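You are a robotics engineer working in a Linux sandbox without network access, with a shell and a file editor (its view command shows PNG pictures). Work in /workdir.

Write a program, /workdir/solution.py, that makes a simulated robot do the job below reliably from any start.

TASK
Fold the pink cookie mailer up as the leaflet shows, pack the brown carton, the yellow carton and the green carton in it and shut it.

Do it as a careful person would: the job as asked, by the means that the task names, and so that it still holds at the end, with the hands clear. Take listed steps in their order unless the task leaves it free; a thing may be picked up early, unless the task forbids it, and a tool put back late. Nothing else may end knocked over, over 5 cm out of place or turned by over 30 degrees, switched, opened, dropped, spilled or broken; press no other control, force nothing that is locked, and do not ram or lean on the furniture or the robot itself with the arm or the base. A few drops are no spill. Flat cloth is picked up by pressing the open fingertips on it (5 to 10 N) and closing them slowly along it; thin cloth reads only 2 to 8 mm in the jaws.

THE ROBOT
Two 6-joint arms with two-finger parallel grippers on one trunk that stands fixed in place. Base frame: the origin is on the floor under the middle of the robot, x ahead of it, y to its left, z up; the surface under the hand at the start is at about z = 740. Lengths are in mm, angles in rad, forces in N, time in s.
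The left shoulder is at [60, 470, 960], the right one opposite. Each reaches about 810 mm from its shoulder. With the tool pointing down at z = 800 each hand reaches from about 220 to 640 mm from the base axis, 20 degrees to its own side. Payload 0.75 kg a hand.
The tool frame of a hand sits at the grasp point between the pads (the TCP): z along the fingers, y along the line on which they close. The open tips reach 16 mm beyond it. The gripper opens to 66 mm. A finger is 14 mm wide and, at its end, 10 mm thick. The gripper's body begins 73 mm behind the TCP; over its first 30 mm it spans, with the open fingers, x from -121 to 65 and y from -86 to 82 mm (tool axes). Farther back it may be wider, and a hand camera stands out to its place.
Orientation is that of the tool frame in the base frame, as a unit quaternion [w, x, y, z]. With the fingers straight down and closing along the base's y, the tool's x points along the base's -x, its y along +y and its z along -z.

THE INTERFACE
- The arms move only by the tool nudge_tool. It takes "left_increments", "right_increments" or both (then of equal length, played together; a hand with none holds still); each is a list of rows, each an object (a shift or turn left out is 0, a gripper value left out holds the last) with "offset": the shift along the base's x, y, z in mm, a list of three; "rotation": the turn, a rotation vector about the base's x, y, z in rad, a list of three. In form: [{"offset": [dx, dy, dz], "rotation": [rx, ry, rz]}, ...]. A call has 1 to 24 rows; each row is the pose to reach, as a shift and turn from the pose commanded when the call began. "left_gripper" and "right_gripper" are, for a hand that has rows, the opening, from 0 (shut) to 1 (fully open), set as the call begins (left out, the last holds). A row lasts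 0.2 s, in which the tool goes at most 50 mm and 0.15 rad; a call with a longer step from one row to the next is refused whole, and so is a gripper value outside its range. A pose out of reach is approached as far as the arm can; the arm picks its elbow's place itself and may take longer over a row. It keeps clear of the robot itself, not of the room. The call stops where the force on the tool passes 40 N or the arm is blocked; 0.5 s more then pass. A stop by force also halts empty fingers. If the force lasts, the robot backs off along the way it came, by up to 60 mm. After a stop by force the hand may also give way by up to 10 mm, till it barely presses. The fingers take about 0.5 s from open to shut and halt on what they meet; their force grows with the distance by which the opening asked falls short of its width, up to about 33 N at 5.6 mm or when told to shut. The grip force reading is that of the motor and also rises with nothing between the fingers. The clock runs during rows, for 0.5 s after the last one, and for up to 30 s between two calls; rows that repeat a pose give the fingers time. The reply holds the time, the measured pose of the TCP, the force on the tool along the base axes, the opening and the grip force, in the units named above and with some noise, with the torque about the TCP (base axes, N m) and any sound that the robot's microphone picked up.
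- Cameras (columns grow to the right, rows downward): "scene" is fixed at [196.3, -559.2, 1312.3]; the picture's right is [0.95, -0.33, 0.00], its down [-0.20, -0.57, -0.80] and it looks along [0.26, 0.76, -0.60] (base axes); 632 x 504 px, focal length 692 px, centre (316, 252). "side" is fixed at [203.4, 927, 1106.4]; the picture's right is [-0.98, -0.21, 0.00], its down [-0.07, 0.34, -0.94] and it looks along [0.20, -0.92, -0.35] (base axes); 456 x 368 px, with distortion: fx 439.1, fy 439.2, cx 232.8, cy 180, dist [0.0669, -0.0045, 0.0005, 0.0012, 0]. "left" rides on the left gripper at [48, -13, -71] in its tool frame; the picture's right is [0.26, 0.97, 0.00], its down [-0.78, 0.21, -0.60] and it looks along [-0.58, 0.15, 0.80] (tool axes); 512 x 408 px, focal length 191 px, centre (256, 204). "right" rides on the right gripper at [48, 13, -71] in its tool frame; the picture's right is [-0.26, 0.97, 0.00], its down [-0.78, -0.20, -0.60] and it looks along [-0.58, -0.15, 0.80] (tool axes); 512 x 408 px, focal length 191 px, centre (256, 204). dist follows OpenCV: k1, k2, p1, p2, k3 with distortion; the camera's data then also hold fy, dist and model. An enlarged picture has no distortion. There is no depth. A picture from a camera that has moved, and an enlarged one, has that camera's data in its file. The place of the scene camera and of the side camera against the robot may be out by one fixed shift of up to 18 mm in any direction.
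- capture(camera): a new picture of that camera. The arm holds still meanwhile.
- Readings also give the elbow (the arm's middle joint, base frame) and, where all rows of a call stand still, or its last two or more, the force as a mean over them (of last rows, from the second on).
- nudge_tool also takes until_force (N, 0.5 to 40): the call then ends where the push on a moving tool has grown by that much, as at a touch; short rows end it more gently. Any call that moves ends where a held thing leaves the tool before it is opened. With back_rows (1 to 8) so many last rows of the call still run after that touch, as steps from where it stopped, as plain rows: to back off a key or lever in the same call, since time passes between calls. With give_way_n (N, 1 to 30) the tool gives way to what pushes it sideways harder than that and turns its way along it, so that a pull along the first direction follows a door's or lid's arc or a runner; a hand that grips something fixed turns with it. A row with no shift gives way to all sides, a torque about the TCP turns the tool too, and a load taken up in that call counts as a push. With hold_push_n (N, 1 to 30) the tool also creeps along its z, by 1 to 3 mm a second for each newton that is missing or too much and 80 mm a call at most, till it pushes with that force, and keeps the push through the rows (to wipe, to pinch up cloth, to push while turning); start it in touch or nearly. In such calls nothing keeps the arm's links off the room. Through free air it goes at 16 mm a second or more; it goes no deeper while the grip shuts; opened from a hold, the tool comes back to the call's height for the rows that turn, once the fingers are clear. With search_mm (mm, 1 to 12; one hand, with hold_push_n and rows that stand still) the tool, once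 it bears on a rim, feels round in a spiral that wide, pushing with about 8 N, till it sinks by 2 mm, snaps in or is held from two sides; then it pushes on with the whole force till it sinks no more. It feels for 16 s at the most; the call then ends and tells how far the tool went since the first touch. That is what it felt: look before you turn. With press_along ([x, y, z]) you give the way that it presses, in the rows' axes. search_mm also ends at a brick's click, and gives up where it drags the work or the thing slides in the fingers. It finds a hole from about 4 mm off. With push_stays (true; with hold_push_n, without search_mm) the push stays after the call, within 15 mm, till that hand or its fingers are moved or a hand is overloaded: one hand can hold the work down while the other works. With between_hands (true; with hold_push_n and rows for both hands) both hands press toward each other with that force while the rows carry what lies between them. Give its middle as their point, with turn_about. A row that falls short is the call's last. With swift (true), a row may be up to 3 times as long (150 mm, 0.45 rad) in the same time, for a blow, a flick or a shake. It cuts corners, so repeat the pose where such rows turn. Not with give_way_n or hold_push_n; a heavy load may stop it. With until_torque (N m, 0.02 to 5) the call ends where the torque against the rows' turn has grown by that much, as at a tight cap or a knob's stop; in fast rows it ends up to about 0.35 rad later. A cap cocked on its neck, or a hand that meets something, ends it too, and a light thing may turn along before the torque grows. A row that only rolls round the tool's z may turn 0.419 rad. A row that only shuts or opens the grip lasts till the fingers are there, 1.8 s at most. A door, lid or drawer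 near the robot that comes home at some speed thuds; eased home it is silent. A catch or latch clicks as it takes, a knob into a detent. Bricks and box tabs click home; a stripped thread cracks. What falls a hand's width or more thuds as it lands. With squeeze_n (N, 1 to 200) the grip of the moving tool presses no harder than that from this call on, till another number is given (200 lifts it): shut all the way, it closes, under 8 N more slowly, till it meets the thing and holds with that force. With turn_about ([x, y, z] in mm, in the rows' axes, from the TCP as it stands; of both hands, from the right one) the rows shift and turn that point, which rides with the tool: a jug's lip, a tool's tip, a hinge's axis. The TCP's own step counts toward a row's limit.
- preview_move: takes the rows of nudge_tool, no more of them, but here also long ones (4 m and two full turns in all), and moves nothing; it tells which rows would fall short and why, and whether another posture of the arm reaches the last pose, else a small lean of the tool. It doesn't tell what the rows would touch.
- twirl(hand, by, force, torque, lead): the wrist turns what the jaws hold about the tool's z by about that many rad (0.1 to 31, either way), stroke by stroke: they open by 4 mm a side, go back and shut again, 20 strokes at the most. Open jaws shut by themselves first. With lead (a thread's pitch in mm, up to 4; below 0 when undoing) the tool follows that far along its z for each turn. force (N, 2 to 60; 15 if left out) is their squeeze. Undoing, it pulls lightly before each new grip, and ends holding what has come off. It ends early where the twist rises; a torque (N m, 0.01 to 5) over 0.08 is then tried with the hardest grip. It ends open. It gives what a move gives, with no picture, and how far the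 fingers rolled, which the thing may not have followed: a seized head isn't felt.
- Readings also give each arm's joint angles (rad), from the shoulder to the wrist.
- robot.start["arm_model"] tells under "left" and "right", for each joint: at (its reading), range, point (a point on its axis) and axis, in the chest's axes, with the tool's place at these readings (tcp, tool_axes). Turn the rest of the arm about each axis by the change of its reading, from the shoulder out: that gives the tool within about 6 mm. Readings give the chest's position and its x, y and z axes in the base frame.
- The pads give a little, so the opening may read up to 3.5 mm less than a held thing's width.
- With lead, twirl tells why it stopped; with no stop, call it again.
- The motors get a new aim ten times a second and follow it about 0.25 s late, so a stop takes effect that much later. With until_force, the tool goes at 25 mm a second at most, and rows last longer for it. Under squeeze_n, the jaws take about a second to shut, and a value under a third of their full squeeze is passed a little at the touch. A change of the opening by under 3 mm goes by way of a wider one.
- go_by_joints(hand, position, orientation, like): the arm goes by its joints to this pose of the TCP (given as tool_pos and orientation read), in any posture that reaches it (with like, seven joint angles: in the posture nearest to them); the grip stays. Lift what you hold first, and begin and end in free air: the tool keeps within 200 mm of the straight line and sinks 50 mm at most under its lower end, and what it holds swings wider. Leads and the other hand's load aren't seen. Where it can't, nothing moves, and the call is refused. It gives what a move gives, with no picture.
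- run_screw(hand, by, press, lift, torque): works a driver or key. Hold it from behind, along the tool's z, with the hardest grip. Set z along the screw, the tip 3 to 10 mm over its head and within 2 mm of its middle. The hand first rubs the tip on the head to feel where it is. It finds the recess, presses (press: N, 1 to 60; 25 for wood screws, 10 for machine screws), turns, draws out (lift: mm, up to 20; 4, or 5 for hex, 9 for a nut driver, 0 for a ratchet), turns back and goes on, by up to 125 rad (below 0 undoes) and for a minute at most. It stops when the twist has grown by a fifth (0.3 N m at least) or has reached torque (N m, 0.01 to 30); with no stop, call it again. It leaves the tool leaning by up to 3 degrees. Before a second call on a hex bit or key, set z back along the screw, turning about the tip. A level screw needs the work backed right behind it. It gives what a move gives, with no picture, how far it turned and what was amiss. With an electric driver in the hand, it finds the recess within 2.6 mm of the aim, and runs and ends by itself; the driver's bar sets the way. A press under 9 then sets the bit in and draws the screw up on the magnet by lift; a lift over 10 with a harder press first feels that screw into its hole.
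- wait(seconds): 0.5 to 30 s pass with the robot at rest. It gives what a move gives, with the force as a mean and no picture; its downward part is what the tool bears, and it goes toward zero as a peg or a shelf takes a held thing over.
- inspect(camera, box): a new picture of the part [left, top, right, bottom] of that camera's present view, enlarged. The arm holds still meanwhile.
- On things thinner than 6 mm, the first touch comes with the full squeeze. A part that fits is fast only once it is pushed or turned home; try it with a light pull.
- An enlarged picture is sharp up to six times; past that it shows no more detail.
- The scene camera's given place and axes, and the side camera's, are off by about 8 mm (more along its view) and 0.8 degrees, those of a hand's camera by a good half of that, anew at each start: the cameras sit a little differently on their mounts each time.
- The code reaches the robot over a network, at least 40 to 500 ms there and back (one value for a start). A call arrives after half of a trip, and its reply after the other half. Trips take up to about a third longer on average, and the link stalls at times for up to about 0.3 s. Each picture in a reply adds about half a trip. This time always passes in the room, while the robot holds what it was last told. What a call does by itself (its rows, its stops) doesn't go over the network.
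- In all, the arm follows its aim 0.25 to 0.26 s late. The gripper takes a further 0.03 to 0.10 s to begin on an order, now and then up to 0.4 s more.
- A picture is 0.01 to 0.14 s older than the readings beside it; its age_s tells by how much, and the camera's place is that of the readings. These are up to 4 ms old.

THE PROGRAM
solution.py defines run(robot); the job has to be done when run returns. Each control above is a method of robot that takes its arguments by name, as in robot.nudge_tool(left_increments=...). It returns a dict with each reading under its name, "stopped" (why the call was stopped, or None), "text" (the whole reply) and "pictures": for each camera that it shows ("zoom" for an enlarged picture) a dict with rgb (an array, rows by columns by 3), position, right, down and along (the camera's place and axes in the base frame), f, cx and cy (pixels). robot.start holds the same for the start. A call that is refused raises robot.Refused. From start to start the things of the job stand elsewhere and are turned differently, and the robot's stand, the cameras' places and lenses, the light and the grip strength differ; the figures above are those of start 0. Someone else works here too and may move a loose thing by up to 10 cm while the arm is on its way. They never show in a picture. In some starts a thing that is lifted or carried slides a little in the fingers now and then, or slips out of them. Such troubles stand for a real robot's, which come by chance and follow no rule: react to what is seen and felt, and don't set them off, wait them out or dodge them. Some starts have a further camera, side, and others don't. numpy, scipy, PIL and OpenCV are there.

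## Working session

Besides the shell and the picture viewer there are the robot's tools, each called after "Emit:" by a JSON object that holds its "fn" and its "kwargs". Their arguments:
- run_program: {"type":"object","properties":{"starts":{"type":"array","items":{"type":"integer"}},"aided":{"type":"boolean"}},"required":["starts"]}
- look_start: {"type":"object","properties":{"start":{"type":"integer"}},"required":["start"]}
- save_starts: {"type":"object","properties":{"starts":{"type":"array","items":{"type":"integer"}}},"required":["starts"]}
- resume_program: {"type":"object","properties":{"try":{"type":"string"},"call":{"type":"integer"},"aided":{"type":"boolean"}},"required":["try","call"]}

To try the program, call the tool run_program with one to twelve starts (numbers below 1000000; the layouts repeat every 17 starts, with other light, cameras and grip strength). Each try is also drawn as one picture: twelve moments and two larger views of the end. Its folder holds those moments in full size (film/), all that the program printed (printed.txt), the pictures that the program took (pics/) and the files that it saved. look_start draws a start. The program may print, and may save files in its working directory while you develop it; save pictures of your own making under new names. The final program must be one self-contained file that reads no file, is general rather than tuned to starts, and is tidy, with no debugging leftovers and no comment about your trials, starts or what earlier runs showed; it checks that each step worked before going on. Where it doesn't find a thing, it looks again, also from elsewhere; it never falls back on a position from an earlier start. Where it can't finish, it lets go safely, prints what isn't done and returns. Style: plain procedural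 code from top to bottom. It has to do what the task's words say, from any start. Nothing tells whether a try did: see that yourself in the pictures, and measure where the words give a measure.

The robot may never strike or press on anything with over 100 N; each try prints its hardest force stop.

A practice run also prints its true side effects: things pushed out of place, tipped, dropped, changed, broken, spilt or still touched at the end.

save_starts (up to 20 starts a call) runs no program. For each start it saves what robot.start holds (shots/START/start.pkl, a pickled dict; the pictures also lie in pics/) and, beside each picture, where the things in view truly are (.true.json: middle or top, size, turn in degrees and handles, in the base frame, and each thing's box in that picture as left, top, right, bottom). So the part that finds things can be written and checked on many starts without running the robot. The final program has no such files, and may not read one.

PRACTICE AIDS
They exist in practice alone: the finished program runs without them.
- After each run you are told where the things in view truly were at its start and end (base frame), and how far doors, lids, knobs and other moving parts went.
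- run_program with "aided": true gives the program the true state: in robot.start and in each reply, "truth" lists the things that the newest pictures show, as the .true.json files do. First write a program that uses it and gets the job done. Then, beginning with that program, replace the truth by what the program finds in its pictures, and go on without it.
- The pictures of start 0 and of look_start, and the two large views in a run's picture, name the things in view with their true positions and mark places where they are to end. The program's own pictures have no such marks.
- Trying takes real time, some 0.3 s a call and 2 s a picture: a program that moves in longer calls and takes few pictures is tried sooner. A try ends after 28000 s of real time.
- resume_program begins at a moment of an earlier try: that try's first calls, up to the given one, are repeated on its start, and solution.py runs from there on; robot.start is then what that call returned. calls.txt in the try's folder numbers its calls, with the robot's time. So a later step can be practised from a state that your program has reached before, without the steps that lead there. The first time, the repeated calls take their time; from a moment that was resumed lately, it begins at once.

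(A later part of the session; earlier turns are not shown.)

View /workdir/runs/098_start12/film.png

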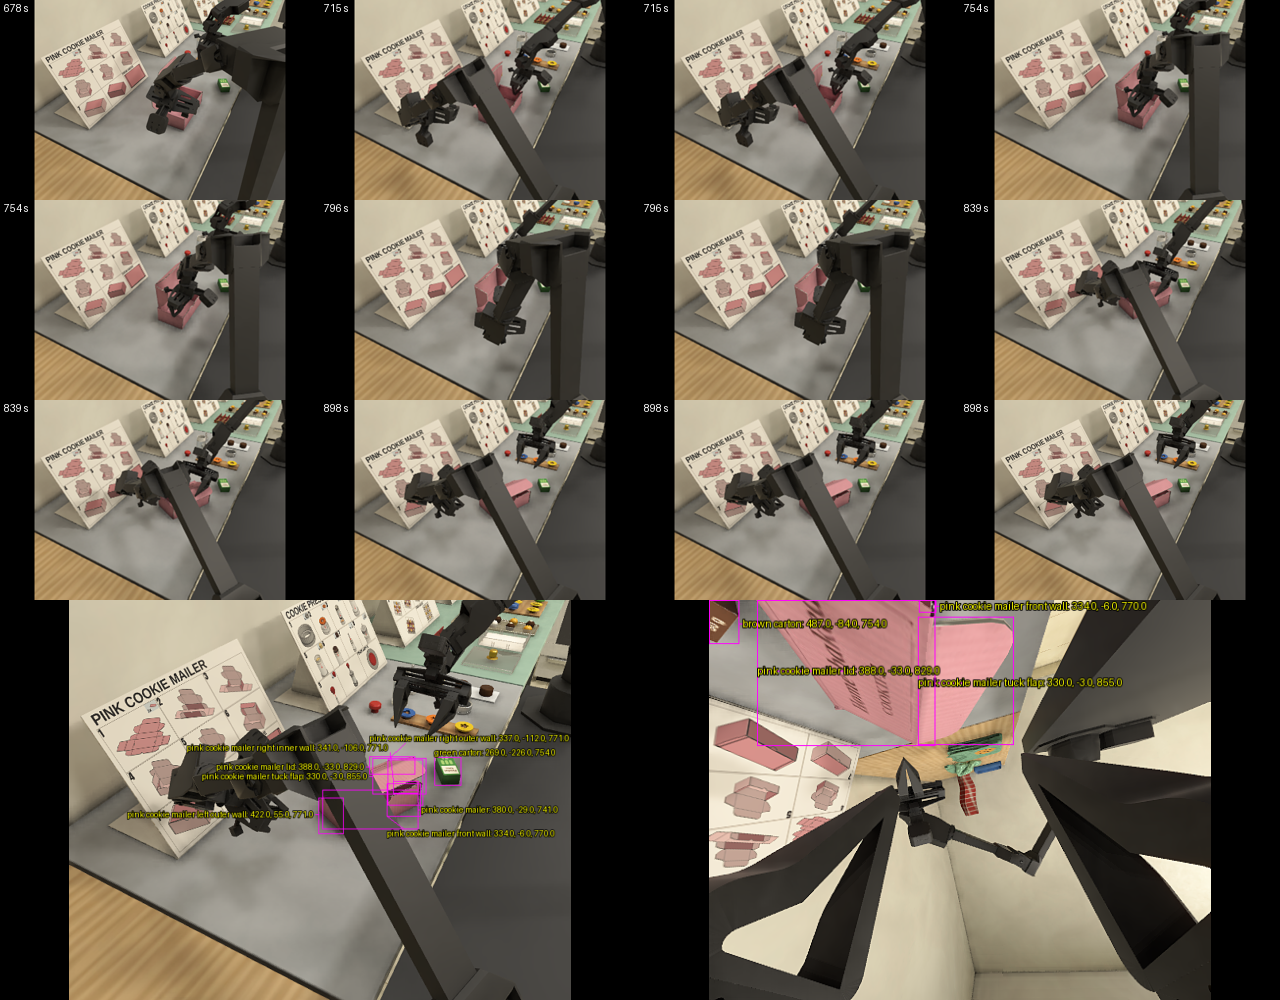

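```bash
cd /workdir; cat runs/098_start12/printed.txt | head -60; cat dev/st5.py; cat dev/st4.py
```

```text
298  ANG bw=86? fw=90? lbe=89 lfe=89 liw=85 low=90 lwt=95 rbe=89 rfe=89 riw=89 row=90 rwt=91 [371.0, 24.0, 741.0] 0.0 0
359  ANG bw=84? fw=90? llw=88 rlw=90 tf=53? [376.0, 24.0, 741.0] -1.0 0
SAVED wingR call 359 t 790.8
369 e 60 ANG bw=84? fw=91 llw=88 lid=18 rlw=90 tf=50 [378.0, 23.0, 741.0] -5.0 0
369  r tip [ -6.4  -6.  144.7] err [6.2 0.5 9.7] F [7.2 3.5 1.7] w 65.9 0.2 
371 e 33 ANG bw=84? fw=91 llw=88 lid=33 rlw=90 tf=46 [379.0, 25.0, 741.0] -3.0 0
371  r tip [-24.6  -2.5 129.2] err [ 9.8  3.8 23.4] F [ 2.3 -2.7 18. ] w 66.2 0.9 
374 e 12 ANG bw=84? fw=91 llw=88 lid=38 rlw=90 tf=44 [379.0, 28.0, 741.0] -2.0 0
374  r tip [-31.1   0.4 123.9] err [12.6  6.6 39.6] F [-0.8 -7.  25. ] w 66.3 1.1 
376  ANG bw=91 fw=91? llw=88 lid=16 rlw=90 tf=46 [374.0, 25.0, 742.0] -2.0 1
SAVED low call 376 t 823.4
385 astride ANG bw=91 fw=91 llw=89 lid=62 rlw=89 tf=47 [381.0, -25.0, 741.0] -28.0 0
387 e 37 t 75 w 56 ANG bw=91 fw=91 llw=89 lid=62 rlw=89 tf=47 [381.0, -25.0, 741.0] -28.0 0
387  r tip [-27.   -6.5 101. ] err [-0.4  0.1 -4.2] F [ 4.6  2.5 -2.3] w 56.2 0.5 
387  l tip [81.7 13.9 64.9] err [15.2 -5.8 38.7] F [ 7.3  0.4 14. ] w 0.1 25.6 
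389 e 37 t 92 w 48 ANG bw=91 fw=91 llw=89 lid=62 rlw=89 tf=60 [379.0, -26.0, 741.0] -28.0 0
389  r tip [-23.8  -6.3  99.1] err [-0.4  0.4 -3.2] F [ 2.6  3.6 -1.8] w 48.4 0.5 
389  l tip [78.5 13.9 64.2] err [12.2 -5.8 38. ] F [ 3.9  2.7 16.8] w 0.1 25.6 
391 e 36 t 108 w 40 ANG bw=91 fw=91 llw=89 lid=66 rlw=89 tf=60 [380.0, -28.0, 741.0] -27.0 0
391  r tip [-22.3  -6.2  95.9] err [-2.3  0.4 -3.8] F [-1.7  1.8  5.6] w 40.6 1.4 
391  l tip [77.6 13.4 64.3] err [11.3 -6.2 37.9] F [ 2.9  5.  20.4] w 0.1 25.8 
393 e 29 t 108 w 40 ANG bw=91 fw=91 llw=89 lid=72 rlw=89 tf=57 [380.0, -29.0, 741.0] -27.0 0
393  r tip [-24.8  -6.1  87.6] err [-2.5  0.5 -4. ] F [0.5 2.8 4. ] w 40.4 0.6 
393  l tip [77.2 13.5 64.4] err [10.9 -6.2 38. ] F [ 3.4  4.7 21.1] w 0.1 26.2 
395 e 23 t 108 w 40 ANG bw=91 fw=91 llw=89 lid=77 rlw=89 tf=54 [380.0, -29.0, 741.0] -27.0 0
395  r tip [-25.4  -8.3  79.1] err [-1.7 -1.6 -5.8] F [0.6 1.5 3.6] w 39.9 0.1 
395  l tip [77.2 13.4 64.5] err [11.  -6.3 38.2] F [ 6.6  5.  22.3] w 0.1 25.9 
397 opened ANG bw=91 fw=91 llw=89 lid=77 rlw=89 tf=54 [380.0, -29.0, 741.0] -27.0 0
397  r tip [-45.8  -8.1  82.9] err [-5.1 -1.7 -7.7] F [ 0.3 -1.4 -0.7] w 66.2 0.0 
399 e 8 4 ANG bw=91 fw=91 llw=89 lid=86 rlw=89 tf=51 [380.0, -29.0, 741.0] -27.0 0
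399  r tip [-49.6  -5.9  69.9] err [-4.8  0.4 -5.7] F [1.5 1.8 5.6] w 66.2 0.0 
401 e 0 4 ANG bw=91 fw=91 llw=89 lid=86 rlw=89 tf=44 [380.0, -29.0, 741.0] -27.0 0
401  r tip [-49.1  -3.9  68.4] err [-3.8  2.3  1.5] F [-1.6 -3.4 10.7] w 66.2 0.1 
403 e 0 10 ANG bw=91 fw=91 llw=89 lid=87 rlw=89 tf=37 [380.0, -29.0, 741.0] -27.0 0
403  r tip [-49.4  -4.1  67.1] err [-4.   2.1  0.3] F [ 1.9  1.5 15.1] w 66.2 0.0 
SAVED pressed call 404 t 857.1
406 up 8 ANG bw=91 fw=91 llw=89 lid=84 rlw=89 tf=42 [380.0, -29.0, 741.0] -27.0 0
408 up 30 ANG bw=91 fw=91 llw=88 lid=73 rlw=89 tf=42 [380.0, -29.0, 741.0] -27.0 0
410 up 80 ANG bw=91? fw=91 llw=88 lid=53 rlw=89 tf=42 [380.0, -29.0, 741.0] -27.0 0
413 end ANG bw=91? fw=91? llw=88 lid=53 rlw=89 tf=42 [380.0, -29.0, 741.0] -27.0 0
def pick(name,h='right',pitch=-18):
    g.what='pick'; c=g.T[name]; best=None
    for az in (c['yaw']+90,c['yaw']-90):
        R=rz(az)@ori(h,pitch,0,-180); p=V(*c['centre'][:2],757)-R@V(0,0,14); q=solve(h,p,R); q2=solve(h,p+Z*90,R)
        if q is not None and q2 is not None:
            k=min(q[4],q2[4],.6)-abs(q[5]+2.2)*.05-((p+R@V(-121,0,-138))[0]<215)
            if best is None or k>best[0]: best=(k,p,R)
    need(best is not None,'reach'); _,p,R=best
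    goj(h,(p+V(0,-min(70,p[1]+290),130),R),grip=62); go(h,[(p+Z*50,R),(p+Z*25,R)],step=20); settle(h); go(h,(p,R),step=8); go(h,[(p,R)]*2,grip=0,squeeze_n=15,free=False); show(h,'picked'); go(h,[(p+Z*45,R),(p+V(0,-min(70,p[1]+290),130),R)],step=20)
def place(v,h='right',pitch=-18):
    g.what='place'; R=ori(h,pitch,0,-180); T=lambda v,z,fz=0:C(V(3,v,z),R,f=-Z*fz)
    goj(h,T(-170,150)); go(h,T(v,120)); go(h,T(v,72),step=20); settle(h); go(h,T(v,24),step=10); go(h,T(v,20,1),step=3,free=False); show(h,'down')
    go(h,[T(v,20)],grip=46,squeeze_n=200,free=False); go(h,T(v,45),step=10)
    if v:
        s=np.sign(v); go(h,T(s*6,45),grip=0,step=12); go(h,T(s*6,16),step=10); go(h,T(s*26,16),step=5,free=False); go(h,[T(s*20,18),T(s*15,45)],step=10)
    go(h,[T(v/2,110),T(-200,150)],step=25)
def nudge(name,d,h='right'):
    g.what='nudge'; R=ori(h,0,45,-180); p=V(*g.T[name]['centre'][:2],768)-R@low(R)
    goj(h,(p+V(0,-80,60),R),grip=0); go(h,(p+Z*8,R),step=15); go(h,[(p,R),(p,R,-Z*4)],step=4,free=False); go(h,(p+d,R,-Z*4),step=12,free=False); go(h,[(p+d+Z*5,R),(p+d+Z*100,R)],step=20); see('nudged',(100,-150,0),250)
    if mocked(): g.T[name]['centre']=(V(*g.T[name]['centre'])+d).tolist()
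def pack():
    for name,v in (('green carton',42),('yellow carton',-42),('brown carton',0)):
        if v==0: nudge(name,V(10,-110,0))
        pick(name); refind(); place(v); refind(); zoom('right',(0,0,20),100); print(name,tob(V(*g.T[name]['centre'])),g.T[name]['yaw'],g.T[name]['n']-g.n)
def rear(h,out=0,f=0): return C(V(56+10+out,SIDE[h]*20,26),rz(-SIDE[h]*22)@ori(h,0,54,-90),f=V(-f,0,0))
def astride(h,e,t,al=34,at=30,back=88,out=0,press=0,push=0,fw=None,w=None):
    """pose and opening with the rear pad's corner on the lid and the front pad's on the tuck"""
    dl=V(cos(e),0,-sin(e)); dt=V(-cos(t-e),0,-sin(t-e)); n=V(sin(e),0,cos(e)); m=V(-sin(t-e),0,cos(t-e)); A=V(51.4+58*cos(back),0,59.3)-dl*99.4
    if al is None: al=np.linalg.solve(np.c_[dl,-dt][[0,2]],(ry(fw)@V(w,0,0)+(m-n)*1.35)[[0,2]])[0]
    a=A+dl*al+n*(1.35+out)
    R=ori(h,fw,60,-90)
    return C(a+V(0,SIDE[h]*10,0),R,V(7*np.sign(R[:,0]@ry(fw)@-Z),w/2*np.sign(R[0,1]),14),-n*press+V(push,0,0)),w
def shut3(h):
    s=SIDE[h]; o=OTHER[h]; g.what='shut3'; w,l=lid_now(); t0=wall_now('tuck flap',58); near=((10,0,70),170); e0=180-w-l
    def T(e,**k): return astride(h,e,t0,np.interp(e,[40,96],[34,20]),back=np.interp(e,[60,96],[90,w]),fw=np.interp(e,[37,96],[6,28]),w=66,**k)[0]
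    p,R,_=stopper(o,8); goj(o,(p+g.B[1]@V(0,-s*110,70),R),grip=0); go(o,(p,R)); go(o,stopper(o),step=8)
    p,R,_=T(e0,out=12); goj(h,(p+g.B[1]@V(20,s*110,50),R),grip=66); go(h,[(p+g.B[1]@V(20,0,40),R),(p,R)],step=25); settle(h)
    for e in (60,33,12):
        g.ang_path=lambda k:{'lid':max(0,180-w-(e0+(e-e0)*k))}
        go(h,[T(b,press=np.interp(b,[40,96],[3,0])) for b in np.linspace(e0,e,5)[1:]],step=7,free=False); e0=e; see('e %d'%e,*near); show(h)
        if e==33: p,R,_=stopper(o,8); go(o,[(p,R),(p+g.B[1]@V(0,-s*120,20),R)])
    g.ang['lid']=48; go(h,[T(30),T(45),T(50,out=25)],step=12,free=False); refind(); save('low'); shut4(h)
def shut4(h):
    s=SIDE[h]; o=OTHER[h]; near=((10,0,70),170); g.what='shut4'; w=90
    p,R,_=rear(o,12); goj(o,(p+g.B[1]@V(0,-s*110,70),R),grip=0); go(o,(p,R)); go(o,rear(o,0),step=8)
    last=astride(h,37,55,34,fw=6,w=66,press=1)[0]; go(h,astride(h,37,55,34,fw=6,w=66,out=22)[0],step=12); settle(h); go(h,last,step=6,free=False); see('astride',*near)
    for e,t,fw,wd in ((37,75,-2,56),(37,92,-10,48),(36,108,-16,40),(29,108,-16,40),(23,108,-16,40)):
        W,wd=astride(h,e,t,None,fw=fw,w=wd,press=1.5+(37-e)/5,push=(t-50)/15); g.ang.update(tuck=t,lid=180-w-e)
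        rows({h:line(last,W,n=3),o:[rear(o,0,(t-50)/15)]},{h:wd},free=False); last=W; see('e %d t %d w %d'%(e,t,wd),*near); show(h); show(o)
    need(g.T['lid']['now']>60,'lid')
    def P_(e,f=4,up=0):
        R=ori(h,0,57,-90); return C(V(51.4-64*cos(e),s*10,61+64*sin(e)+up),R,V(7*np.sign(-R[2,0]),33*np.sign(R[0,1]),14),-Z*f)
    rows({h:line(last,P_(22),n=4),o:[rear(o,0)]},{h:66},free=False); see('opened',*near); show(h)
    g.ang.update(lid=96,tuck=90)
    for e,f in ((8,4),(0,4),(0,10)): go(h,P_(e,f),step=4,free=False); see('e %d %d'%(e,f),*near); show(h)
    p,R,_=rear(o,12); go(o,[(p,R),(p+g.B[1]@V(0,-s*120,70),R)]); save('pressed')
    for up in (8,30,80): go(h,P_(0,0,up),step=5,free=False); see('up %d'%up,*near)
    away(h); call('wait',seconds=30); see('end',*near)
def side_grip(h,out=0,fz=0):
    R=ori(h,-8,0,-180); return C(V(-24,SIDE[h]*89.7,38)-R[:,2]*out,R,f=-Z*fz)
def hold_side(h):
    g.what='hold'; p,R,_=side_grip(h,70); goj(h,(p+g.B[1]@V(-10,SIDE[h]*110,20),R),grip=36); go(h,(p,R)); go(h,side_grip(h,30),step=15); settle(h); go(h,side_grip(h),step=8); go(h,[side_grip(h,0,8)],grip=0,free=False); show(h,'held')
def free_side(h):
    go(h,[side_grip(h)],grip=34,free=False); go(h,side_grip(h,80),step=15)
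def lid_frame(w,l):
    """origin on the lid crease; x points to the lid's outer side, z along the lid"""
    return V(51.4+58*cos(w),0,1.35+58*sin(w)),ry(90-w-l)
def lid_now(): return wall_now('back wall',86),wall_now('lid',0)
def tuck(h,top=120,wait=5):
    s=SIDE[h]; g.what='tuck'; w,l=lid_now()
    def T(a,out=0):
        H,Q=lid_frame(w-a/25,l-a/12); A=Q@ry(-a); return C(H+Q@V(0,0,99.4)+A@V(0,s*(56+out),31),A@ori(h,0,80,90))
    p,R,_=T(0,70); goj(h,(p,R),grip=50); go(h,T(0),step=12); settle(h); go(h,[T(0)],grip=0,free=False); show(h,'pinched'); need(gripped(h),'tuck pinch')
    a0=0
    for a in (top,):
        g.ang_path=lambda k:{'tuck':a0+(a-a0)*k,'lid':-(a0+(a-a0)*k)/12,'back':w-a/25}; go(h,[T(b) for b in np.linspace(a0,a,9)[1:]],step=10,free=False); see('tuck %d'%a,(30,0,110),170); show(h); a0=a
    call('wait',seconds=wait); g.ang.update(tuck=70,lid=0,back=w)
    go(h,[T(b) for b in np.linspace(top,top*.58,5)[1:]],step=12,free=False); go(h,[T(top*.58)],grip=30,free=False); go(h,T(top*.58,70),step=14); see('tuck free',(30,0,110),170)
def pincer(h,n,v,z,w,lean_=62):
    """the front finger's pad at n ahead of the lid"""
    H,Q=g.lid; R=Q@ori(h,0,lean_,90); return C(H+Q@V(-n,SIDE[h]*v,z),R,V(0,-np.sign(R[0,1])*w/2,14))
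def tuck2(h,width=6,wait=10):
    g.what='tuck2'; g.lid=lid_frame(*lid_now()); near=((30,0,110),170); T=lambda n,v,z,w=40:pincer(h,n,v,z,w,72)
    goj(h,T(30,125,135),grip=40); go(h,T(30,48,130),step=15)
    for b,w in ((90,(30,48,106)),(120,(29,48,85)),(145,(22,48,68))):
        g.ang['tuck']=b; go(h,T(*w),step=7,free=False); see(str(w),*near)
    g.ang['tuck']=175; go(h,line(T(22,48,68),T(width-1.5,48,66,width),n=3),grip=width,step=50,free=False); see('squeezed',*near); show(h); call('wait',seconds=wait)
    go(h,line(T(width-1.5,48,66,width),T(52,48,66,66),n=4),grip=66,step=50,free=False); g.ang['tuck']=108
    go(h,[T(54,160,70,66)],step=14,free=False); see('tuck free',*near)
def wing(h,width=14,wait=5):
    s=SIDE[h]; g.what='wing'; g.lid=lid_frame(*lid_now()); name='wing'+h[0].upper(); near=((30,40*s,100),150); T=lambda n,v,w=66:pincer(h,n,v,42,w)
    goj(h,T(-24,165),grip=66); go(h,T(-22,114),step=15)
    g.ang_path=lambda k:{name:130*k}; go(h,[T(*w) for w in ((10,112),(25,103),(33,90),(32,74),(23,56))],step=7,free=False)
    g.ang[name]=150
    go(h,line(T(23,56),T(width,54,width+1.5),n=3),grip=width+1.5,step=50,free=False); see('squeezed',*near); show(h); call('wait',seconds=wait)
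    go(h,line(T(width,54,width+1.5),T(33,60),n=3),grip=66,step=50,free=False); g.ang[name]=88
    go(h,[T(33,90),T(30,170)],step=12,free=False); see('wing free',*near)
def guide(h,z=0,fz=0):
    R=ori(h,-22,62,90) if 0 else ori(h,-18,8,-180); return C(V(-53,SIDE[h]*48,60+z),R,f=-Z*fz)
def shut(h):
    o=OTHER[h]; s=SIDE[h]; g.what='shut'; w,l=lid_now(); near=((10,0,70),170); H=V(52.5,0,59.3); R=ori(h,0,48,90)
    goj(o,backstop(o,25),grip=0); go(o,backstop(o),step=8)
    def T(e,off=0,fz=0):
        d=V(-cos(e),0,sin(e)); n=V(sin(e),0,cos(e)); r=np.interp(e,[0,40,100],[62,62,75])
        return C(H+d*r+n*(1.5+off+9.7*sin(e)+6*abs(cos(e)))+V(0,s*42,0),R,f=-Z*fz-n*np.interp(e,[40,90],[5,0])*(off==0))
    p,_,_=T(97,22); goj(h,(p+g.B[1]@V(0,s*90,30),R@np.eye(3) if 0 else T(0)[1]),grip=0); go(h,T(97,22),step=15); e0=97
    for e in (60,40,30,22,15,8,0):
        g.ang_path=lambda k:{'lid':max(0,180-w-(e0+(e-e0)*k)+5)}
        go(h,[T(b) for b in np.linspace(e0,e,4)[1:]],step=7,free=False); e0=e; see('e %d'%e,*near); show(h); need(norm(force(h))<19,'jam')
    for f in (5,11): go(h,T(0,0,f),step=3,free=False); see('press %d'%f,*near); show(h)
    save('pressed'); call('wait',seconds=30)
    go(h,[T(0),T(0,8)],step=3,free=False); see('up 8',*near); go(h,T(0,30),step=6,free=False); see('up 30',*near); go(h,T(0,90),step=12,free=False); see('up',*near); away(h); see('end',*near)
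def backstop(h,out=0): return C(V(-53-10.5-out,SIDE[h]*45,38),ori(h,0,42,90))
def tuck3(h,wait=10):
    g.what='tuck3'; g.lid=lid_frame(*lid_now()); near=((30,0,110),170); T=lambda n,z,w=44:pincer(h,n,25,z,w,25)
    goj(h,T(30,135),grip=44); go(h,T(30,105),step=15); g.ang['tuck']=145; go(h,[T(29,85),T(24,66)],step=7,free=False); see('down',*near)
    g.ang['tuck']=180; go(h,line(T(24,66),T(2,64,3),n=3),grip=0,step=50,free=False); see('squeezed',*near); show(h); call('wait',seconds=wait)
    go(h,line(T(2,64,3),T(52,70,66),n=4),grip=66,step=50,free=False); g.ang['tuck']=112
    go(h,[T(56,135,66)],step=14,free=False); see('tuck free',*near)
def stopper(h,out=0): return C(V(-53-10-out,SIDE[h]*12,34),rz(SIDE[h]*18)@ori(h,0,62,-90))
def fork(h,e,w,fw,back=90,out=0,press=0,a=30):
    """the rear pad's corner on the lid (at elevation e), a from its front crease"""
    n=V(sin(e),0,cos(e)); X=V(51.4+58*cos(back),0,59.3)+V(-cos(e),0,sin(e))*(99.4-a)+n*(1.35+out)
    R=ori(h,fw,57,-90); ax=ry(fw)@-Z
    return C(X+V(0,SIDE[h]*10,0),R,V(7*np.sign(R[:,0]@ax),w/2*np.sign(R[0,1]),14),-n*press)
def shut2(h):
    s=SIDE[h]; o=OTHER[h]; g.what='shut2'; w,l=lid_now(); near=((10,0,70),170); e0=180-w-l
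    def W(e): return np.interp(e,[38,50],[27,56])
    def T(e,**k): return fork(h,e,W(e),np.interp(e,[30,96],[-14,30]),np.interp(e,[60,96],[90,w]),a=np.interp(e,[40,96],[30,22]),**k)
    p,R,_=stopper(o,8); goj(o,(p+g.B[1]@V(0,-s*110,70),R),grip=0); go(o,(p,R)); go(o,stopper(o),step=8)
    p,R,_=T(e0,out=12); goj(h,(p+g.B[1]@V(20,s*110,40),R),grip=56); go(h,[(p+g.B[1]@V(20,0,30),R),(p,R)],step=25); settle(h)
    for e in (70,50,38,30,20):
        g.ang_path=lambda k:{'lid':max(0,180-w-(e0+(e-e0)*k)),'tuck':np.interp(e0+(e-e0)*k,[38,50],[118,104])}
        go(h,[T(b,press=np.interp(b,[40,96],[4,0])) for b in np.linspace(e0,e,4)[1:]],step=7,grip=W(e),free=False); e0=e; see('e %d'%e,*near); show(h); need(norm(force(h))<19,'jam')
    need(g.T['lid']['now']>60,'lid'); p,R,_=stopper(o,8); go(o,[(p,R),(p+g.B[1]@V(0,-s*120,70),R)])
    def P_(e,f=4,up=0):
        R=ori(h,0,57,-90); return C(V(51.4-64*cos(e),s*10,61+64*sin(e)+up),R,V(7*np.sign(-R[2,0]),33*np.sign(R[0,1]),14),-Z*f)
    g.ang['lid']=78; go(h,line(T(20,press=4),P_(19),n=4),grip=66,step=50,free=False); see('opened',*near); show(h)
    g.ang['lid']=96
    for e,f in ((8,4),(0,4),(0,9),(0,15)): go(h,P_(e,f),step=4,free=False); see('e %d %d'%(e,f),*near); show(h)
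    save('pressed'); call('wait',seconds=10)
    for up in (8,30,80): go(h,P_(0,0,up),step=5,free=False); see('up %d'%up,*near)
    away(h); see('end',*near)
```

```bash
cd /workdir/dev; cat lib3.py ex.py model.py
```

```text
import math, pickle, time
import cv2
import numpy as np
from scipy.optimize import least_squares
from scipy.spatial.transform import Rotation as Rot
np.set_printoptions(precision=1, suppress=True, linewidth=200)
DOWN=np.diag([-1.,1.,-1.]); H2=('left','right'); SIDE={'left':1,'right':-1}; OTHER={'left':'right','right':'left'}
def V(*a): return np.array(a,float)
def rv(v):
    x,y,z=v; a=math.sqrt(x*x+y*y+z*z)+1e-12; K=np.array([[0,-z,y],[z,0,-x],[-y,x,0]])/a
    return np.eye(3)+math.sin(a)*K+(1-math.cos(a))*K@K
def rx(d): return rv([math.radians(d),0,0])
def ry(d): return rv([0,math.radians(d),0])
def rz(d): return rv([0,0,math.radians(d)])
def q2R(q): return Rot.from_quat([q[1],q[2],q[3],q[0]]).as_matrix()
def lg(R): return Rot.from_matrix(R).as_rotvec()
def norm(v): return float(np.linalg.norm(v))
def sin(d): return math.sin(math.radians(d))
def cos(d): return math.cos(math.radians(d))
class G: pass
g=G()
JI=[0,1,3,4,5,6]
FR=V(3.2,8.3,7.3,3.5,4.3,3)*1e-3; SAG=V(0,3.1,2.6,14,9,0)*1e-3
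def fk(h,q,jac=False):
    at,axes,points,tcp,T=g.arm[h]
    R=np.eye(3); t=V(0,0,960); ax=[];pt=[]
    for a,w,o in zip(q-at,axes,points):
        ax.append(R@w); pt.append(R@o+t); Q=rv(w*a); t=t+R@(o-Q@o); R=R@Q
    p=R@tcp+t
    if jac=='weight':
        R=R@T; c=np.array([(pt[1]+pt[2])/2,(pt[2]+pt[3])/2,(pt[3]+pt[4])/2,pt[5],p+R@V(-12,0,-115)]); m=V(.8,.35,.4,.12,.55)*9.81e-3
        return np.array([0]+[(ax[j][0]*(c[j-1:,1]-pt[j][1])-ax[j][1]*(c[j-1:,0]-pt[j][0]))@m[j-1:] for j in range(1,6)])
    if jac: return p,R@T,np.vstack([np.cross(ax,p-np.array(pt)).T,np.array(ax).T])
    return p,R@T
def ik(h,p,R,q):
    q=np.array(q,float)
    for _ in range(40):
        a,T,J=fk(h,q,True); e=np.r_[p-a,200*lg(R@T.T)]; J[3:]*=200
        if norm(e)<.02: break
        d=np.linalg.solve(J.T@J+np.eye(6)*10,J.T@e); q+=d*min(1,.4/np.abs(d).max())
    return q
def tfk(h,q,k=None):
    k=g.k[h] if k is None else k; p,R=fk(h,q+k[:6]); return p+k[12:15],R
def tik(h,p,R,q): k=g.k[h]; return ik(h,p-k[12:15],R,q+k[:6])-k[:6]
def read(h): return np.array(g.r[h+'_tool_pos'],float),q2R(g.r[h+'_orientation'])
def jq(h): return np.array(g.r[h+'_joint angles'])[JI]
def meas(h): return tfk(h,jq(h))
def force(h): return np.array(g.r[h+'_contact_force'])
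def cam_axes(c): return np.array([c['right'],c['down'],c['along']])
def init(robot):
    g.robot=robot; g.T={}; g.n=0
    upd(robot.start); g.arm={}; g.range={}; g.mount={}
    g.cams={k:{a:b for a,b in v.items() if a!='rgb'}|{'shape':v['rgb'].shape} for k,v in robot.start['pictures'].items()}
    for h in H2:
        m=robot.start['arm_model'][h]; ax=np.array(m['axis'])[JI]; U,_,W=np.linalg.svd(np.array(m['tool_axes']).T)
        g.arm[h]=(np.array(m['at'])[JI],ax/np.linalg.norm(ax,axis=1)[:,None],np.array(m['point'])[JI],np.array(m['tcp']),U@W)
        g.range[h]=np.array(m['range'])[JI]; p,R=read(h); c=g.cams[h]; g.mount[h]=(R.T@(c['position']-p),cam_axes(c)@R)
    g.k={h:np.zeros(15) for h in H2}
    g.cmd={h:read(h) for h in H2}; g.aim=dict(g.cmd); g.q={h:jq(h) for h in H2}
    g.log=[]; g.off={h:V(0,0,1) for h in H2}; g.f={h:NOF for h in H2}; g.bend={h:np.zeros(6) for h in H2}; g.s={h:np.zeros(6) for h in H2}; g.w={h:66. for h in H2}
def save(tag):
    d={k:v for k,v in g.__dict__.items() if k not in('robot','r','ang_path')}
    pickle.dump(d,open('state_%s.pkl'%tag,'wb')); print('SAVED',tag,'call',g.n,'t',g.r['t'])
def load(robot,path):
    g.robot=robot; g.off={h:V(0,0,1) for h in H2}; g.f={h:NOF for h in H2}; g.bend={h:np.zeros(6) for h in H2}; g.__dict__.update(pickle.load(open(path,'rb'))); g.log=[]; upd(robot.start)
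def call(name,**kw):
    r=getattr(g.robot,name)(**kw); g.n+=1; return upd(r)
def upd(r):
    if 'left_tool_pos' in r: g.r=r
    for x in r.get('truth') or []: g.T[x['name'].replace('pink cookie mailer ','')]=x|{'n':g.n}
    return r
def tip(h,side=0):
    p,R=meas(h); return p+R@V(0,side*g.r[h+'_grip_width']/2,14)
def tob(P): return (P-g.B[0])@g.B[1]
def tow(P): return np.asarray(P,float)@g.B[1].T+g.B[0]
def show(h,tag='',side=0):
    p,R=meas(h); cp,cR=g.aim[h]
    print(g.n,tag,h[0],'tip',tob(tip(h,side)),'err',g.B[1].T@(p-cp),'F',g.B[1].T@force(h),'w',g.r[h+'_grip_width'],g.r[h+'_grasp_force'],(g.r['stopped'] or '')[:90])
def short(k): return ''.join(w[0] for w in k.split()) if k!='lid' else k
def angles(tag=''):
    m=g.T['pink cookie mailer']
    print(g.n,tag,'ANG',' '.join('%s=%.0f%s'%(short(k),v['now'],'' if v['n']>=g.n-1 else '?') for k,v in sorted(g.T.items()) if 'now' in v and abs(v['now'])>2.5 and (not hasattr(g,'only') or any(w in k for w in g.only))),m['centre'],m['yaw']+90,m['tilt'])
def frame():
    m=g.T['pink cookie mailer']; d=getattr(g,'dB',(V(0,0,0),0)); g.B=(V(*m['centre'][:2],740)+d[0],rz(m['yaw']+90+d[1]))
def slack(h,q):
    """how far the command lies ahead of the joints: by weight, and either way by friction"""
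    tau=fk(h,q,'weight'); return SAG*tau,FR+V(0,1.6e-3*abs(tau[1]),0,0,0,0)
def sync(h,goal):
    q=solve(h,*goal); p,R=fk(h,q+slack(h,q)[0]); x,y,z,w=Rot.from_matrix(R).as_quat()
    call('go_by_joints',hand=h,position=p.tolist(),orientation=[w,x,y,z],like=np.insert(q,2,0).tolist())
    g.cmd[h]=(p,R); g.aim[h]=goal; g.q[h]=jq(h); g.s[h]=np.clip((q-jq(h))/slack(h,q)[1],-1,1)
GIVE=V(8,3.5,3.5,8,6.5,15)*1e-6
NOF=np.zeros(3)
def full(w): return w if len(w)==3 else (*w,NOF)
def rows(ps,grip=None,free=True,again=False,**kw):
    """ps: hand -> list of (true place, axes, force to exert)."""
    n=max(len(v) for v in ps.values()); C={}; speed={}; moved={}
    for h,v in ps.items():
        C[h]=[]; q=g.q[h]; s=g.s[h]; run=np.zeros(6); v=[full(w) for w in v]; bent=q+g.bend[h]
        for p,R,f in v+[v[-1]]*(n-len(v)):
            q=tik(h,p+g.off[h],R,q); J=fk(h,q,True)[2]; g.bend[h]=GIVE*(J.T@np.r_[f,np.cross(R[:,2]*14,f)])
            dq=q+g.bend[h]-bent; bent=bent+dq; s=np.clip(s+dq/.0015,-1,1); a,d=slack(h,q)
            C[h].append(fk(h,bent+a+d*s)); run=np.where(run*dq>=0,run+dq,dq)
        g.q[h]=q; g.s[h]=s; g.aim[h]=v[-1][:2]; g.f[h]=v[-1][2]; speed[h]=np.abs(dq).max(); moved[h]=abs(run)>.002
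    D={h:[] for h in C}
    for i in range(n):
        a={h:(C[h][i-1] if i else g.cmd[h],C[h][i]) for h in C}; m=max(len(line(*a[h],48,.145)) for h in C)
        for h in C: D[h]+=line(*a[h],n=m)
    C=D
    for i in range(0,len(C[h]),24):
        a={}
        for h,v in C.items():
            v=v[i:i+24]; p0,R0=g.cmd[h]
            a[h+'_increments']=[{'offset':(p-p0).tolist(),'rotation':lg(R@R0.T).tolist()} for p,R,_ in v]
            if grip and h in grip: a[h+'_gripper']=grip[h]/66; g.w[h]=grip[h]
            g.cmd[h]=v[-1][:2]
        r=call('nudge_tool',**a,**kw)
        x=extra(r)
        if x: print('   >',x[:300])
        if r['stopped'] and 'left the tool' in r['stopped'] and not again:
            for h in H2: g.cmd[h]=read(h)
            return rows({h:[v[-1]]*2 for h,v in ps.items()}|{h:[(*g.aim[h],g.f[h])] for h in H2 if h not in ps},grip,False,True,**kw)
        if r['stopped']:
            for h in H2: g.cmd[h]=read(h); g.aim[h]=meas(h); g.q[h]=jq(h); g.s[h]=np.zeros(6); g.bend[h]=np.zeros(6); g.f[h]=NOF
            if 'until_force' not in kw and not getattr(g,'tolerate',0): raise SystemError(r['stopped'])
            return r
    for h in ps:
        fr=(free is True or bool(free and h in free)) and not g.f[h].any()
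        g.log.append((g.n,h,fr,g.q[h],jq(h),g.s[h],speed[h],moved[h],g.off[h].copy(),np.r_[force(h),g.r[h+'_wrist_torque']]))
        if fr and speed[h]<.02 and moved[h][:3].any(): g.off[h]=np.clip(g.off[h]+.5*np.clip(g.aim[h][0]-meas(h)[0],-4,4),-12,12)
    return r
def line(a,b,step=30,turn=.11,n=None):
    a,b=full(a),full(b); w=lg(b[1]@a[1].T); n=n or max(1,math.ceil((norm(b[0]-a[0])+norm(b[2]-a[2])*.7)/step),math.ceil(norm(w)/turn))
    return [(a[0]+(b[0]-a[0])*k/n,rv(w*k/n)@a[1],a[2]+(b[2]-a[2])*k/n) for k in range(1,n+1)]
def path(h,wps,step=30):
    out=[];a=(*g.aim[h],g.f[h])
    for b in wps: out+=line(a,b,step); a=b
    return out
def P(h,t,R,side=0,w=None):
    """TCP pose that puts a fingertip at t (box frame), R in the box frame"""
    R=g.B[1]@R; w=g.w[h] if w is None else w
    return tow(t)-R@V(0,side*w/2,14),R
def go(h,wps,step=30,grip=None,**kw):
    if isinstance(wps,tuple): wps=[wps]
    return rows({h:path(h,wps,step)},None if grip is None else {h:grip},**kw)
def go2(l,r,step=30,grip=None,**kw):
    if isinstance(l,tuple): l=[l]
    if isinstance(r,tuple): r=[r]
    return rows({'left':path('left',l,step),'right':path('right',r,step)},grip,**kw)
def settle(h,tol=1.,n=3):
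    for _ in range(n):
        if norm(meas(h)[0]-g.aim[h][0])<tol: break
        g.off[h]=g.off[h]+.7*(g.aim[h][0]-meas(h)[0]); rows({h:[g.aim[h]]},free=False)
def proj(c,P):
    d=np.asarray(P,float)-c['position']; z=d@c['along']
    return np.stack([c['cx']+c['f']*(d@c['right'])/z,c['cy']+c['f']*(d@c['down'])/z],-1)
def zoom(cam,t,mm=100):
    X=tow(t); c=g.cams[cam]
    if cam in H2: c=hand_cam(cam,jq(cam),c,g.k[cam])
    q=proj(c,X); s=mm*c['f']/((X-c['position'])@c['along']); H,W=c['shape'][:2]
    b=[max(0,q[0]-s),max(0,q[1]-s*.8),min(W,q[0]+s),min(H,q[1]+s*.8)]
    return call('inspect',camera=cam,box=[int(x) for x in b])
def look(tag='',t=(0,0,30),mm=200,cam='scene'):
    zoom(cam,t,mm); angles(tag)
def cap(cam): return call('capture',camera=cam)
def run(robot):
    try: main(robot); pickle.dump((g.arm,g.log),open('log.pkl','wb'))
    except SystemError as e:
        print('ABORT',e); [show(h) for h in H2]; look('abort')
def extra(r): return ' | '.join(l for l in r['text'].split('\n') if l and not l.startswith(('t:','left_','right_','chest','left joints','right joints','stops so')))
def resync(h):
    q=jq(h); g.q[h]=q; g.aim[h]=meas(h); a,f=slack(h,q); g.cmd[h]=fk(h,q+a+f*g.s[h])
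def hand_cam(h,q,c,k):
    """the hand camera's true place for joint readings q under the corrections k"""
    p,R=tfk(h,q,k); m,A=g.mount[h]; A=A@rv(k[9:12]).T@R.T
    return dict(c,position=p+R@(m+k[6:9]),right=A[0],down=A[1],along=A[2])
def solve(h,p,R,f=None):
    """joint readings for a true pose, wrist unflipped, inside the ranges; None if there are none"""
    rg=g.range[h]; d=p-V(60,SIDE[h]*470,0); a=math.atan2(d[1],d[0])
    for q in (g.q[h],tik(h,p,DOWN,g.q[h]*V(1,1,1,0,0,0)+V(0,0,0,0,1.3,g.q[h][0]))):
        q=tik(h,p,R,q)
        if q[4]<0: q=tik(h,p,R,q*V(1,1,1,1,-1,1)+V(0,0,0,math.pi,0,math.pi))
        q=(q+math.pi)%(2*math.pi)-math.pi
        if norm(tfk(h,q)[0]-p)<.2 and (q>rg[:,0]+.08).all() and (q<rg[:,1]-.08).all() and q[2]>.25 and q[4]>0: return q
def jpath(h,goal,q0=None):
    q0=g.q[h] if q0 is None else q0; q=solve(h,*goal)
    if q is None: raise SystemError('out of reach %s %s'%(h,goal[0]))
    n=max(1,math.ceil(np.abs((q-q0)*V(1.6,1.6,1.3,1,1,1)).max()/.12))
    return [tfk(h,q0+(q-q0)*k/n) for k in range(1,n+1)]
def goj(h,goal,grip=None): return rows({h:jpath(h,goal)},None if grip is None else {h:grip})
def C(t,R,corner=V(0,0,14),f=NOF):
    R=g.B[1]@R; return tow(t)-R@corner,R,g.B[1]@f
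def low(R):
    """the lowest corner of the shut fingertips"""
    return V(-7*np.sign(R[2,0])*(abs(R[2,0])>.03),-9.7*np.sign(R[2,1])*(abs(R[2,1])>.03),14)
def at(h,c): p,R=meas(h); return tob(p+R@c)
def hold(h,t,R,press=15):
    c=low(R); t=V(*t[:2],3.3)
    goj(h,C(t+V(0,0,40),R,c),grip=0); go(h,C(t+V(0,0,8),R,c),step=6); go(h,[C(t,R,c),C(t,R,c,V(0,0,-press))],step=3,free=False); show(h,'hold')
def see(tag='',t=(0,0,30),mm=260):
    zoom('scene',t,mm); angles(tag)
def catch(h,e,d,R,c,push=8,w=0,z=1):
    """bring corner c against the edge at e (outward normal d)"""
    Z=V(0,0,1); e=V(*e[:2],z)
    goj(h,C(e+d*10+Z*40,R,c),grip=w); go(h,C(e+d*9+Z*8,R,c),step=6); go(h,C(e+d*7+Z*3,R,c),step=2)
    go(h,[C(e+d*6,R,c,-Z*1.5),C(e,R,c,-Z*1.5),C(e-d*1.5,R,c,-Z*3-d*push)],step=2,free=False); show(h,'push')
    return at(h,c)*V(1,1,0)+Z*z
Z=V(0,0,1)
def lean(az,tilt,roll=0): return rv(V(-sin(az),cos(az),0)*math.radians(tilt))@rz(roll)@DOWN
def yaw_of(R): return math.degrees(math.atan2(R[1,0],R[0,0]))
def mocked(): return getattr(g,'mock',0)
def refind():
    if not mocked(): see(); frame()
def drag(h,spot,x,y,yaw,press=8):
    R=lean(0,0,0); t=V(*spot,3.5); g.what='drag'
    goj(h,C(t+Z*40,R),grip=66); go(h,C(t+Z*8,R),step=6); go(h,[C(t,R),C(t,R,f=-Z*press)],step=3,free=False); show(h,'press')
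    (p0,R0),a0=g.B,yaw_of(g.B[1]); p1=V(x,y,p0[2]); W=[]
    for k in np.linspace(0,1,6)[1:]: g.B=(p0+(p1-p0)*k,rz(a0+(yaw-a0)*k)); W.append(C(t,R,f=-Z*press))
    go(h,W,step=8,free=False); show(h,'dragged'); go(h,[C(t,R),C(t+Z*8,R)],step=4,free=False); go(h,C(t+Z*70,R))
def held(h,W,step=3,press=25,k=.8):
    """h follows W while the other hand holds the blank down and takes the push"""
    o=OTHER[h]; A=path(h,W,step); p,R=g.aim[o]
    return rows({h:A,o:[(p,R,-w[2]*V(k,k,0)-Z*press) for w in A]},free=False)
def ring(H,axis,e,Rf,c,ff,a0,a1):
    W=[]
    for b in np.linspace(a0,a1,max(2,int(abs(a1-a0)/5)+1))[1:]:
        Q=rv(axis*math.radians(b)); W.append(C(H+Q@((e(b) if callable(e) else e)-H),Rf(b),c(b) if callable(c) else c,Q@ff(b)))
    return W
def scoop(h,H,d,L,R,top,push=9,lift=4.5,press=22,tries=3):
    """lift the flat panel's edge at H+d*L by the friction of the pad; returns the angle reached"""
    c=V(low(R)[0],33*np.sign(R[:,1]@d),14); e=(H+d*L)*V(1,1,0)+Z; axis=np.cross(d,Z); H=H*V(1,1,0)+Z*1.2
    for k in range(tries):
        (go if k else goj)(h,C(e+d*9+Z*35,R,c),grip=66); go(h,C(e+d*8+Z*7,R,c),step=7); go(h,C(e+d*7+Z*3,R,c),step=2); settle(h)
        go(h,[C(e+d*7,R,c),C(e+d*7,R,c,-Z*5)],step=2,free=False); a=at(h,c); print('down',a,g.B[1].T@force(h))
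        held(h,[C(e,R,c,-Z*5-d*3),C(e-d*1.5,R,c,-Z*4-d*push)],3,press); a=at(h,c); print('push',a,g.B[1].T@force(h))
        if (a-e)@d<-7: held(h,[C(a+Z*20,R,c)],8,press); continue
        held(h,ring(H,axis,lambda b:e-d*1.5,lambda b:R,c,lambda b:-d*push+Z*min(lift,b*lift/12),0,top),4,press)
        r=at(h,c)-H; ang=math.degrees(math.atan2(r[2],r@d)); print('lifted',ang,math.hypot(r[2],r@d),g.B[1].T@force(h))
        if math.hypot(r[2],r@d)>L-8: return ang,c
        held(h,[C(at(h,c)+Z*10,R,c)],8,press)
    raise SystemError('no scoop')
def fine(*names): return ' '.join('%s=%.1f%s'%(short(k),g.T[k]['now'],'' if g.T[k]['n']>=g.n-1 else '?') for k in names)
def arc_state(h,c,H,d):
    r=at(h,c)-H; return math.degrees(math.atan2(r[2],r@d)),math.hypot(r[2],r@d)
def both(W,step=8,**kw): return rows({h:path(h,W[h],step) for h in H2},**kw)
def goj2(goal,grip=None): return rows({h:jpath(h,goal[h]) for h in H2},grip)
def unhold(h,up=60):
    p,R=g.aim[h]; go(h,[(p,R),(p+Z*10,R)],step=4,free=False); go(h,(p+Z*up,R))
def drag2(x,y,yaw,press=13):
    g.what='drag'; T={h:V(25,SIDE[h]*175,3.3) for h in H2}; p0,a0=g.B[0],yaw_of(g.B[1]); p1=V(x,y,p0[2])
    R={h:lean(SIDE[h]*90,15,-SIDE[h]*90) for h in H2}; c={h:low(R[h]) for h in H2}
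    def all_(dz,f=NOF): return {h:C(T[h]+Z*dz,R[h],c[h],f) for h in H2}
    goj2(all_(60),{h:0 for h in H2}); both({h:[w] for h,w in all_(8).items()},12)
    A=all_(0); B=all_(0,-Z*press); both({h:[A[h],B[h]] for h in H2},3,free=False)
    g.B=(p1,rz(yaw)); E=all_(0); d={h:(E[h][0]-A[h][0]) for h in H2}; f={h:d[h]/max(norm(d[h]),10)*.4*press-Z*press for h in H2}; W={h:[] for h in H2}
    for k in np.linspace(0,1,6):
        g.B=(p0+(p1-p0)*k,rz(a0+(yaw-a0)*k))
        for h,w in all_(0).items(): W[h].append((*w[:2],f[h]))
    both(W,9,free=False); both({h:[all_(0,-Z*press)[h],all_(0)[h],all_(10)[h]] for h in H2},5,free=False); both({h:[w] for h,w in all_(70).items()},30)
def lid_up(top=90,push=7):
    h='left'; d=V(.94,.345,0); e=V(194.8,101.7,1.); H=V(51.4,0,1.2); axis=V(0,-1,0); g.what='lid'
    Rf=lambda b:rz(21)@ry(3)@lean(90,np.interp(b,[25,60],[15,25]),-90); R=Rf(0); c=V(low(R)[0],33*np.sign(R[:,1]@d),14)
    goj(h,C(e+d*9+Z*35,R,c),grip=66); go(h,C(e+d*8+Z*7,R,c),step=7); go(h,C(e+d*7+Z*3,R,c),step=2); settle(h)
    go(h,[C(e+d*7,R,c),C(e+d*7,R,c,-Z*5)],step=2,free=False); print('down',at(h,c),g.B[1].T@force(h))
    held(h,[C(e,R,c,-Z*6-d*3),C(e-d*1.5,R,c,-Z*6-d*push)],3,22); print('push',at(h,c),g.B[1].T@force(h))
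    held(h,[C(e-d*1.5,R,c,-Z*22-d*push)],3,22); print('press',at(h,c),g.B[1].T@force(h)); see('',(120,40,60),170)
    a0=0
    for a in (3,10,18,25,45,60,75,top):
        held(h,ring(H,axis,lambda b:e-d*np.interp(b,[55,80],[1.5,12]),Rf,c,lambda b:-d*np.interp(b,[10,30,55,80],[push,4,3,0])+Z*min(2,b/3),a0,a),5,22); a0=a
        see('',(120,40,60),170); w,l,k=(g.T.get(n,{'now':0})['now'] for n in ('back wall','lid','left lid wing'))
        print(a,at(h,c),'at %.1f r %.1f'%arc_state(h,c,H,V(1,0,0)),g.B[1].T@force(h),'edge z %.1f'%(58*sin(w)+85.4*sin(w+l)+19.5*sin(k)*cos(w+l)))
        if g.T['back wall']['now']<a*.3-1 and not mocked(): return
    held(h,ring(H,axis,lambda b:e-d*12,Rf,c,lambda b:NOF,top,25),12,22); see('',(120,40,60),170)
def wall_pose(h,wall,v=-40,s=27,tilt=12):
    """h's fingertips on the front wall, s above its crease"""
    Q=ry(wall-90); return C(V(-51.4,0,1.2)+Q@V(0,v,s),Q@lean(90*SIDE[h],tilt,90*SIDE[h]))
def tilted(f,theta,v):
    """f() with the box frame rolled about its line at v"""
    B=g.B; Q=rx(theta); g.B=(tow(V(0,v,0)-Q@V(0,v,0)),B[1]@Q); w=f(); g.B=B; return w
def pinch_front(h,wall=80):
    g.what='pinch'; v=62*SIDE[h]; p,R,_=wall_pose(h,wall,v)
    goj(h,(p-R[:,2]*70,R),grip=50); go(h,(p,R),step=12); settle(h); go(h,[(p,R)],grip=0,free=False); show(h,'pinched')
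def side_wall(h):
    s=SIDE[h]; o=OTHER[h]; v=-62*s; g.what='side'; wall=73
    def T(vv,z,tilt,w=0): return C(V(12,s*vv,z),lean(90*s,tilt,-s*(180-2*tilt)),V(0,0,14))
    goj(h,T(265,90,45),grip=0)
    go(o,[tilted(lambda:wall_pose(o,80,v),s*k,-s*213) for k in (0,4,8,12)],step=10,free=False)
    go(h,[T(240,45,45),T(196,42,45)],step=15)
    rows({h:line(T(196,42,45),T(175,35,45),n=8),o:[tilted(lambda:wall_pose(o,wall+k*.6,v),s*k,-s*213) for k in np.linspace(12,0,9)[1:]]},free=False); see('down')
    for w in ((150,35,45),(130,38,45),(115,44,35),(104,48,22)): go(h,T(*w),step=8,free=False); see(str(w))
    go(o,wall_pose(o,90,v),step=6,free=False); see('upright'); save('under')
    go(h,[T(106,70,10),T(108,92,0)],step=8,free=False); see('up')
    go(h,[T(126,92,0)],grip=52,free=False); see('open'); save('open')
    for b in (20,45,70,90):
        go(h,T(26+90-42*sin(b),60+np.interp(b,[0,90],[32,42])*cos(b),0),step=8,free=False); see('roll %d'%b,(0,60*s,40),130)
    for z in (45,30,18):
        go(h,T(74,z,0),step=8,free=False); see('down %d'%z,(0,60*s,40),130); show(h)
    save('rolled')
    for w,c in ((36,80),(22,85),(12,89),(0,90)):
        go(h,T(c,18,0),grip=w,step=3,free=False); see('shut %d'%w,(0,60*s,40),130); show(h)
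    go(h,[T(90,18,0)],grip=30,free=False); go(h,T(90,90,0)); see('free',(0,60*s,40),130); save('side')
def recover():
    for h in H2: g.cmd[h]=read(h); g.aim[h]=meas(h); g.q[h]=jq(h); g.s[h]=np.zeros(6); g.bend[h]=np.zeros(6); g.f[h]=NOF
import cv2
T_CARD=2.7
def mirror(pts): return pts+[(u,-v) for u,v in pts[::-1]]
def build_panels():
    """name -> (parent, point on the crease, crease axis, outline) in the flat blank's frame"""
    ear=[(54.3,90),(54.3,133.3),(58.2,137.2),(90.9,137.2),(105.3,111.7),(106.8,90)]
    P={'base':(None,None,None,mirror([(-51.4,93.2),(51.4,93.2)])),
       'front':('base',(-51.4,0),(0,1),mirror([(-51.4,90),(-108.8,90),(-108.8,10.5),(-101,7.5),(-98,0)])),
       'back':('base',(51.4,0),(0,-1),mirror([(51.4,90),(109.4,90)])),
       'lid':('back',(109.4,0),(0,-1),mirror([(109.4,82.6),(201.3,82.6),(201.4,84),(208.8,84)])),
       'tuck':('lid',(208.8,0),(0,-1),mirror([(208.8,78.4),(237,78.4),(244.8,77.2),(253.8,71.2),(257.7,65.2),(259.6,56.8)]))}
    for n,s in (('L',1),('R',-1)):
        f=lambda pts,k=1:[(k*u,s*v) for u,v in pts]
        P['fear'+n]=('front',(0,s*90),(s,0),f(ear,-1))
        P['bear'+n]=('back',(0,s*90),(s,0),f(ear))
        P['wing'+n]=('lid',(0,s*82.2),(s,0),f([(111.6,82.6),(113.7,93.7),(119.7,104.2),(130.2,114.7),(141.6,123.7),(153.3,131.2),(183.9,131.2),(201.3,84),(201.3,82.6)]))
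        P['outer'+n]=('base',(0,s*93.2),(s,0),f([(-51.4,93.2),(-52.5,99.7),(-52.5,151.6),(52.5,151.6),(52.5,99.7),(51.4,93.2)]))
        P['top'+n]=('outer'+n,(0,s*151.4),(s,0),f([(-48.3,151.6),(-48,158.3),(48,158.3),(48.3,151.6)]))
        P['inner'+n]=('top'+n,(0,s*158.3),(s,0),f([(-48,158.3),(-45,213.3),(-9,213.3),(-7.5,216.3),(7.5,216.3),(9,213.3),(45,213.3),(48,158.3)]))
    return P
PANELS=build_panels()
def panel_frames(ang):
    F={'base':(np.eye(3),np.zeros(3))}
    for n,(par,pt,ax,_) in PANELS.items():
        if par:
            R0,t0=F[par]; o=V(*pt,T_CARD/2); Q=rv(V(*ax,0)*math.radians(ang.get(n,0)))
            F[n]=(R0@Q,t0+R0@(o-Q@o))
    return F
def rim_points(step=5):
    """points on the cut edges of the flat blank: (panel, point, outward normal)"""
    out=[]; polys={n:np.array(p[3],np.float32) for n,p in PANELS.items()}
    for n,poly in polys.items():
        for a,b in zip(poly,np.roll(poly,-1,0)):
            L=np.linalg.norm(b-a)
            if L<5: continue
            nr=V(b[1]-a[1],a[0]-b[0])/L
            if cv2.pointPolygonTest(poly,tuple(map(float,(a+b)/2+nr*.3)),False)>0: nr=-nr
            k=max(1,int(L/step))
            for i in range(k):
                p=a+(b-a)*(i+.5)/k
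                if all(cv2.pointPolygonTest(o,tuple(map(float,p+nr*1.)),False)<0 for o in polys.values()):
                    slit=any(cv2.pointPolygonTest(o,tuple(map(float,p+nr*5.)),False)>0 for o in polys.values())
                    out.append((n,V(*p,T_CARD),V(*nr,0),slit))
    return out
RIM=rim_points()
def magenta(rgb):
    f=rgb.astype(np.float32); return f[...,0]+f[...,2]-2*f[...,1]
def sample(im,q): return cv2.remap(im,(q[...,0]-.5).astype(np.float32),(q[...,1]-.5).astype(np.float32),cv2.INTER_LINEAR,borderMode=cv2.BORDER_REPLICATE)
```

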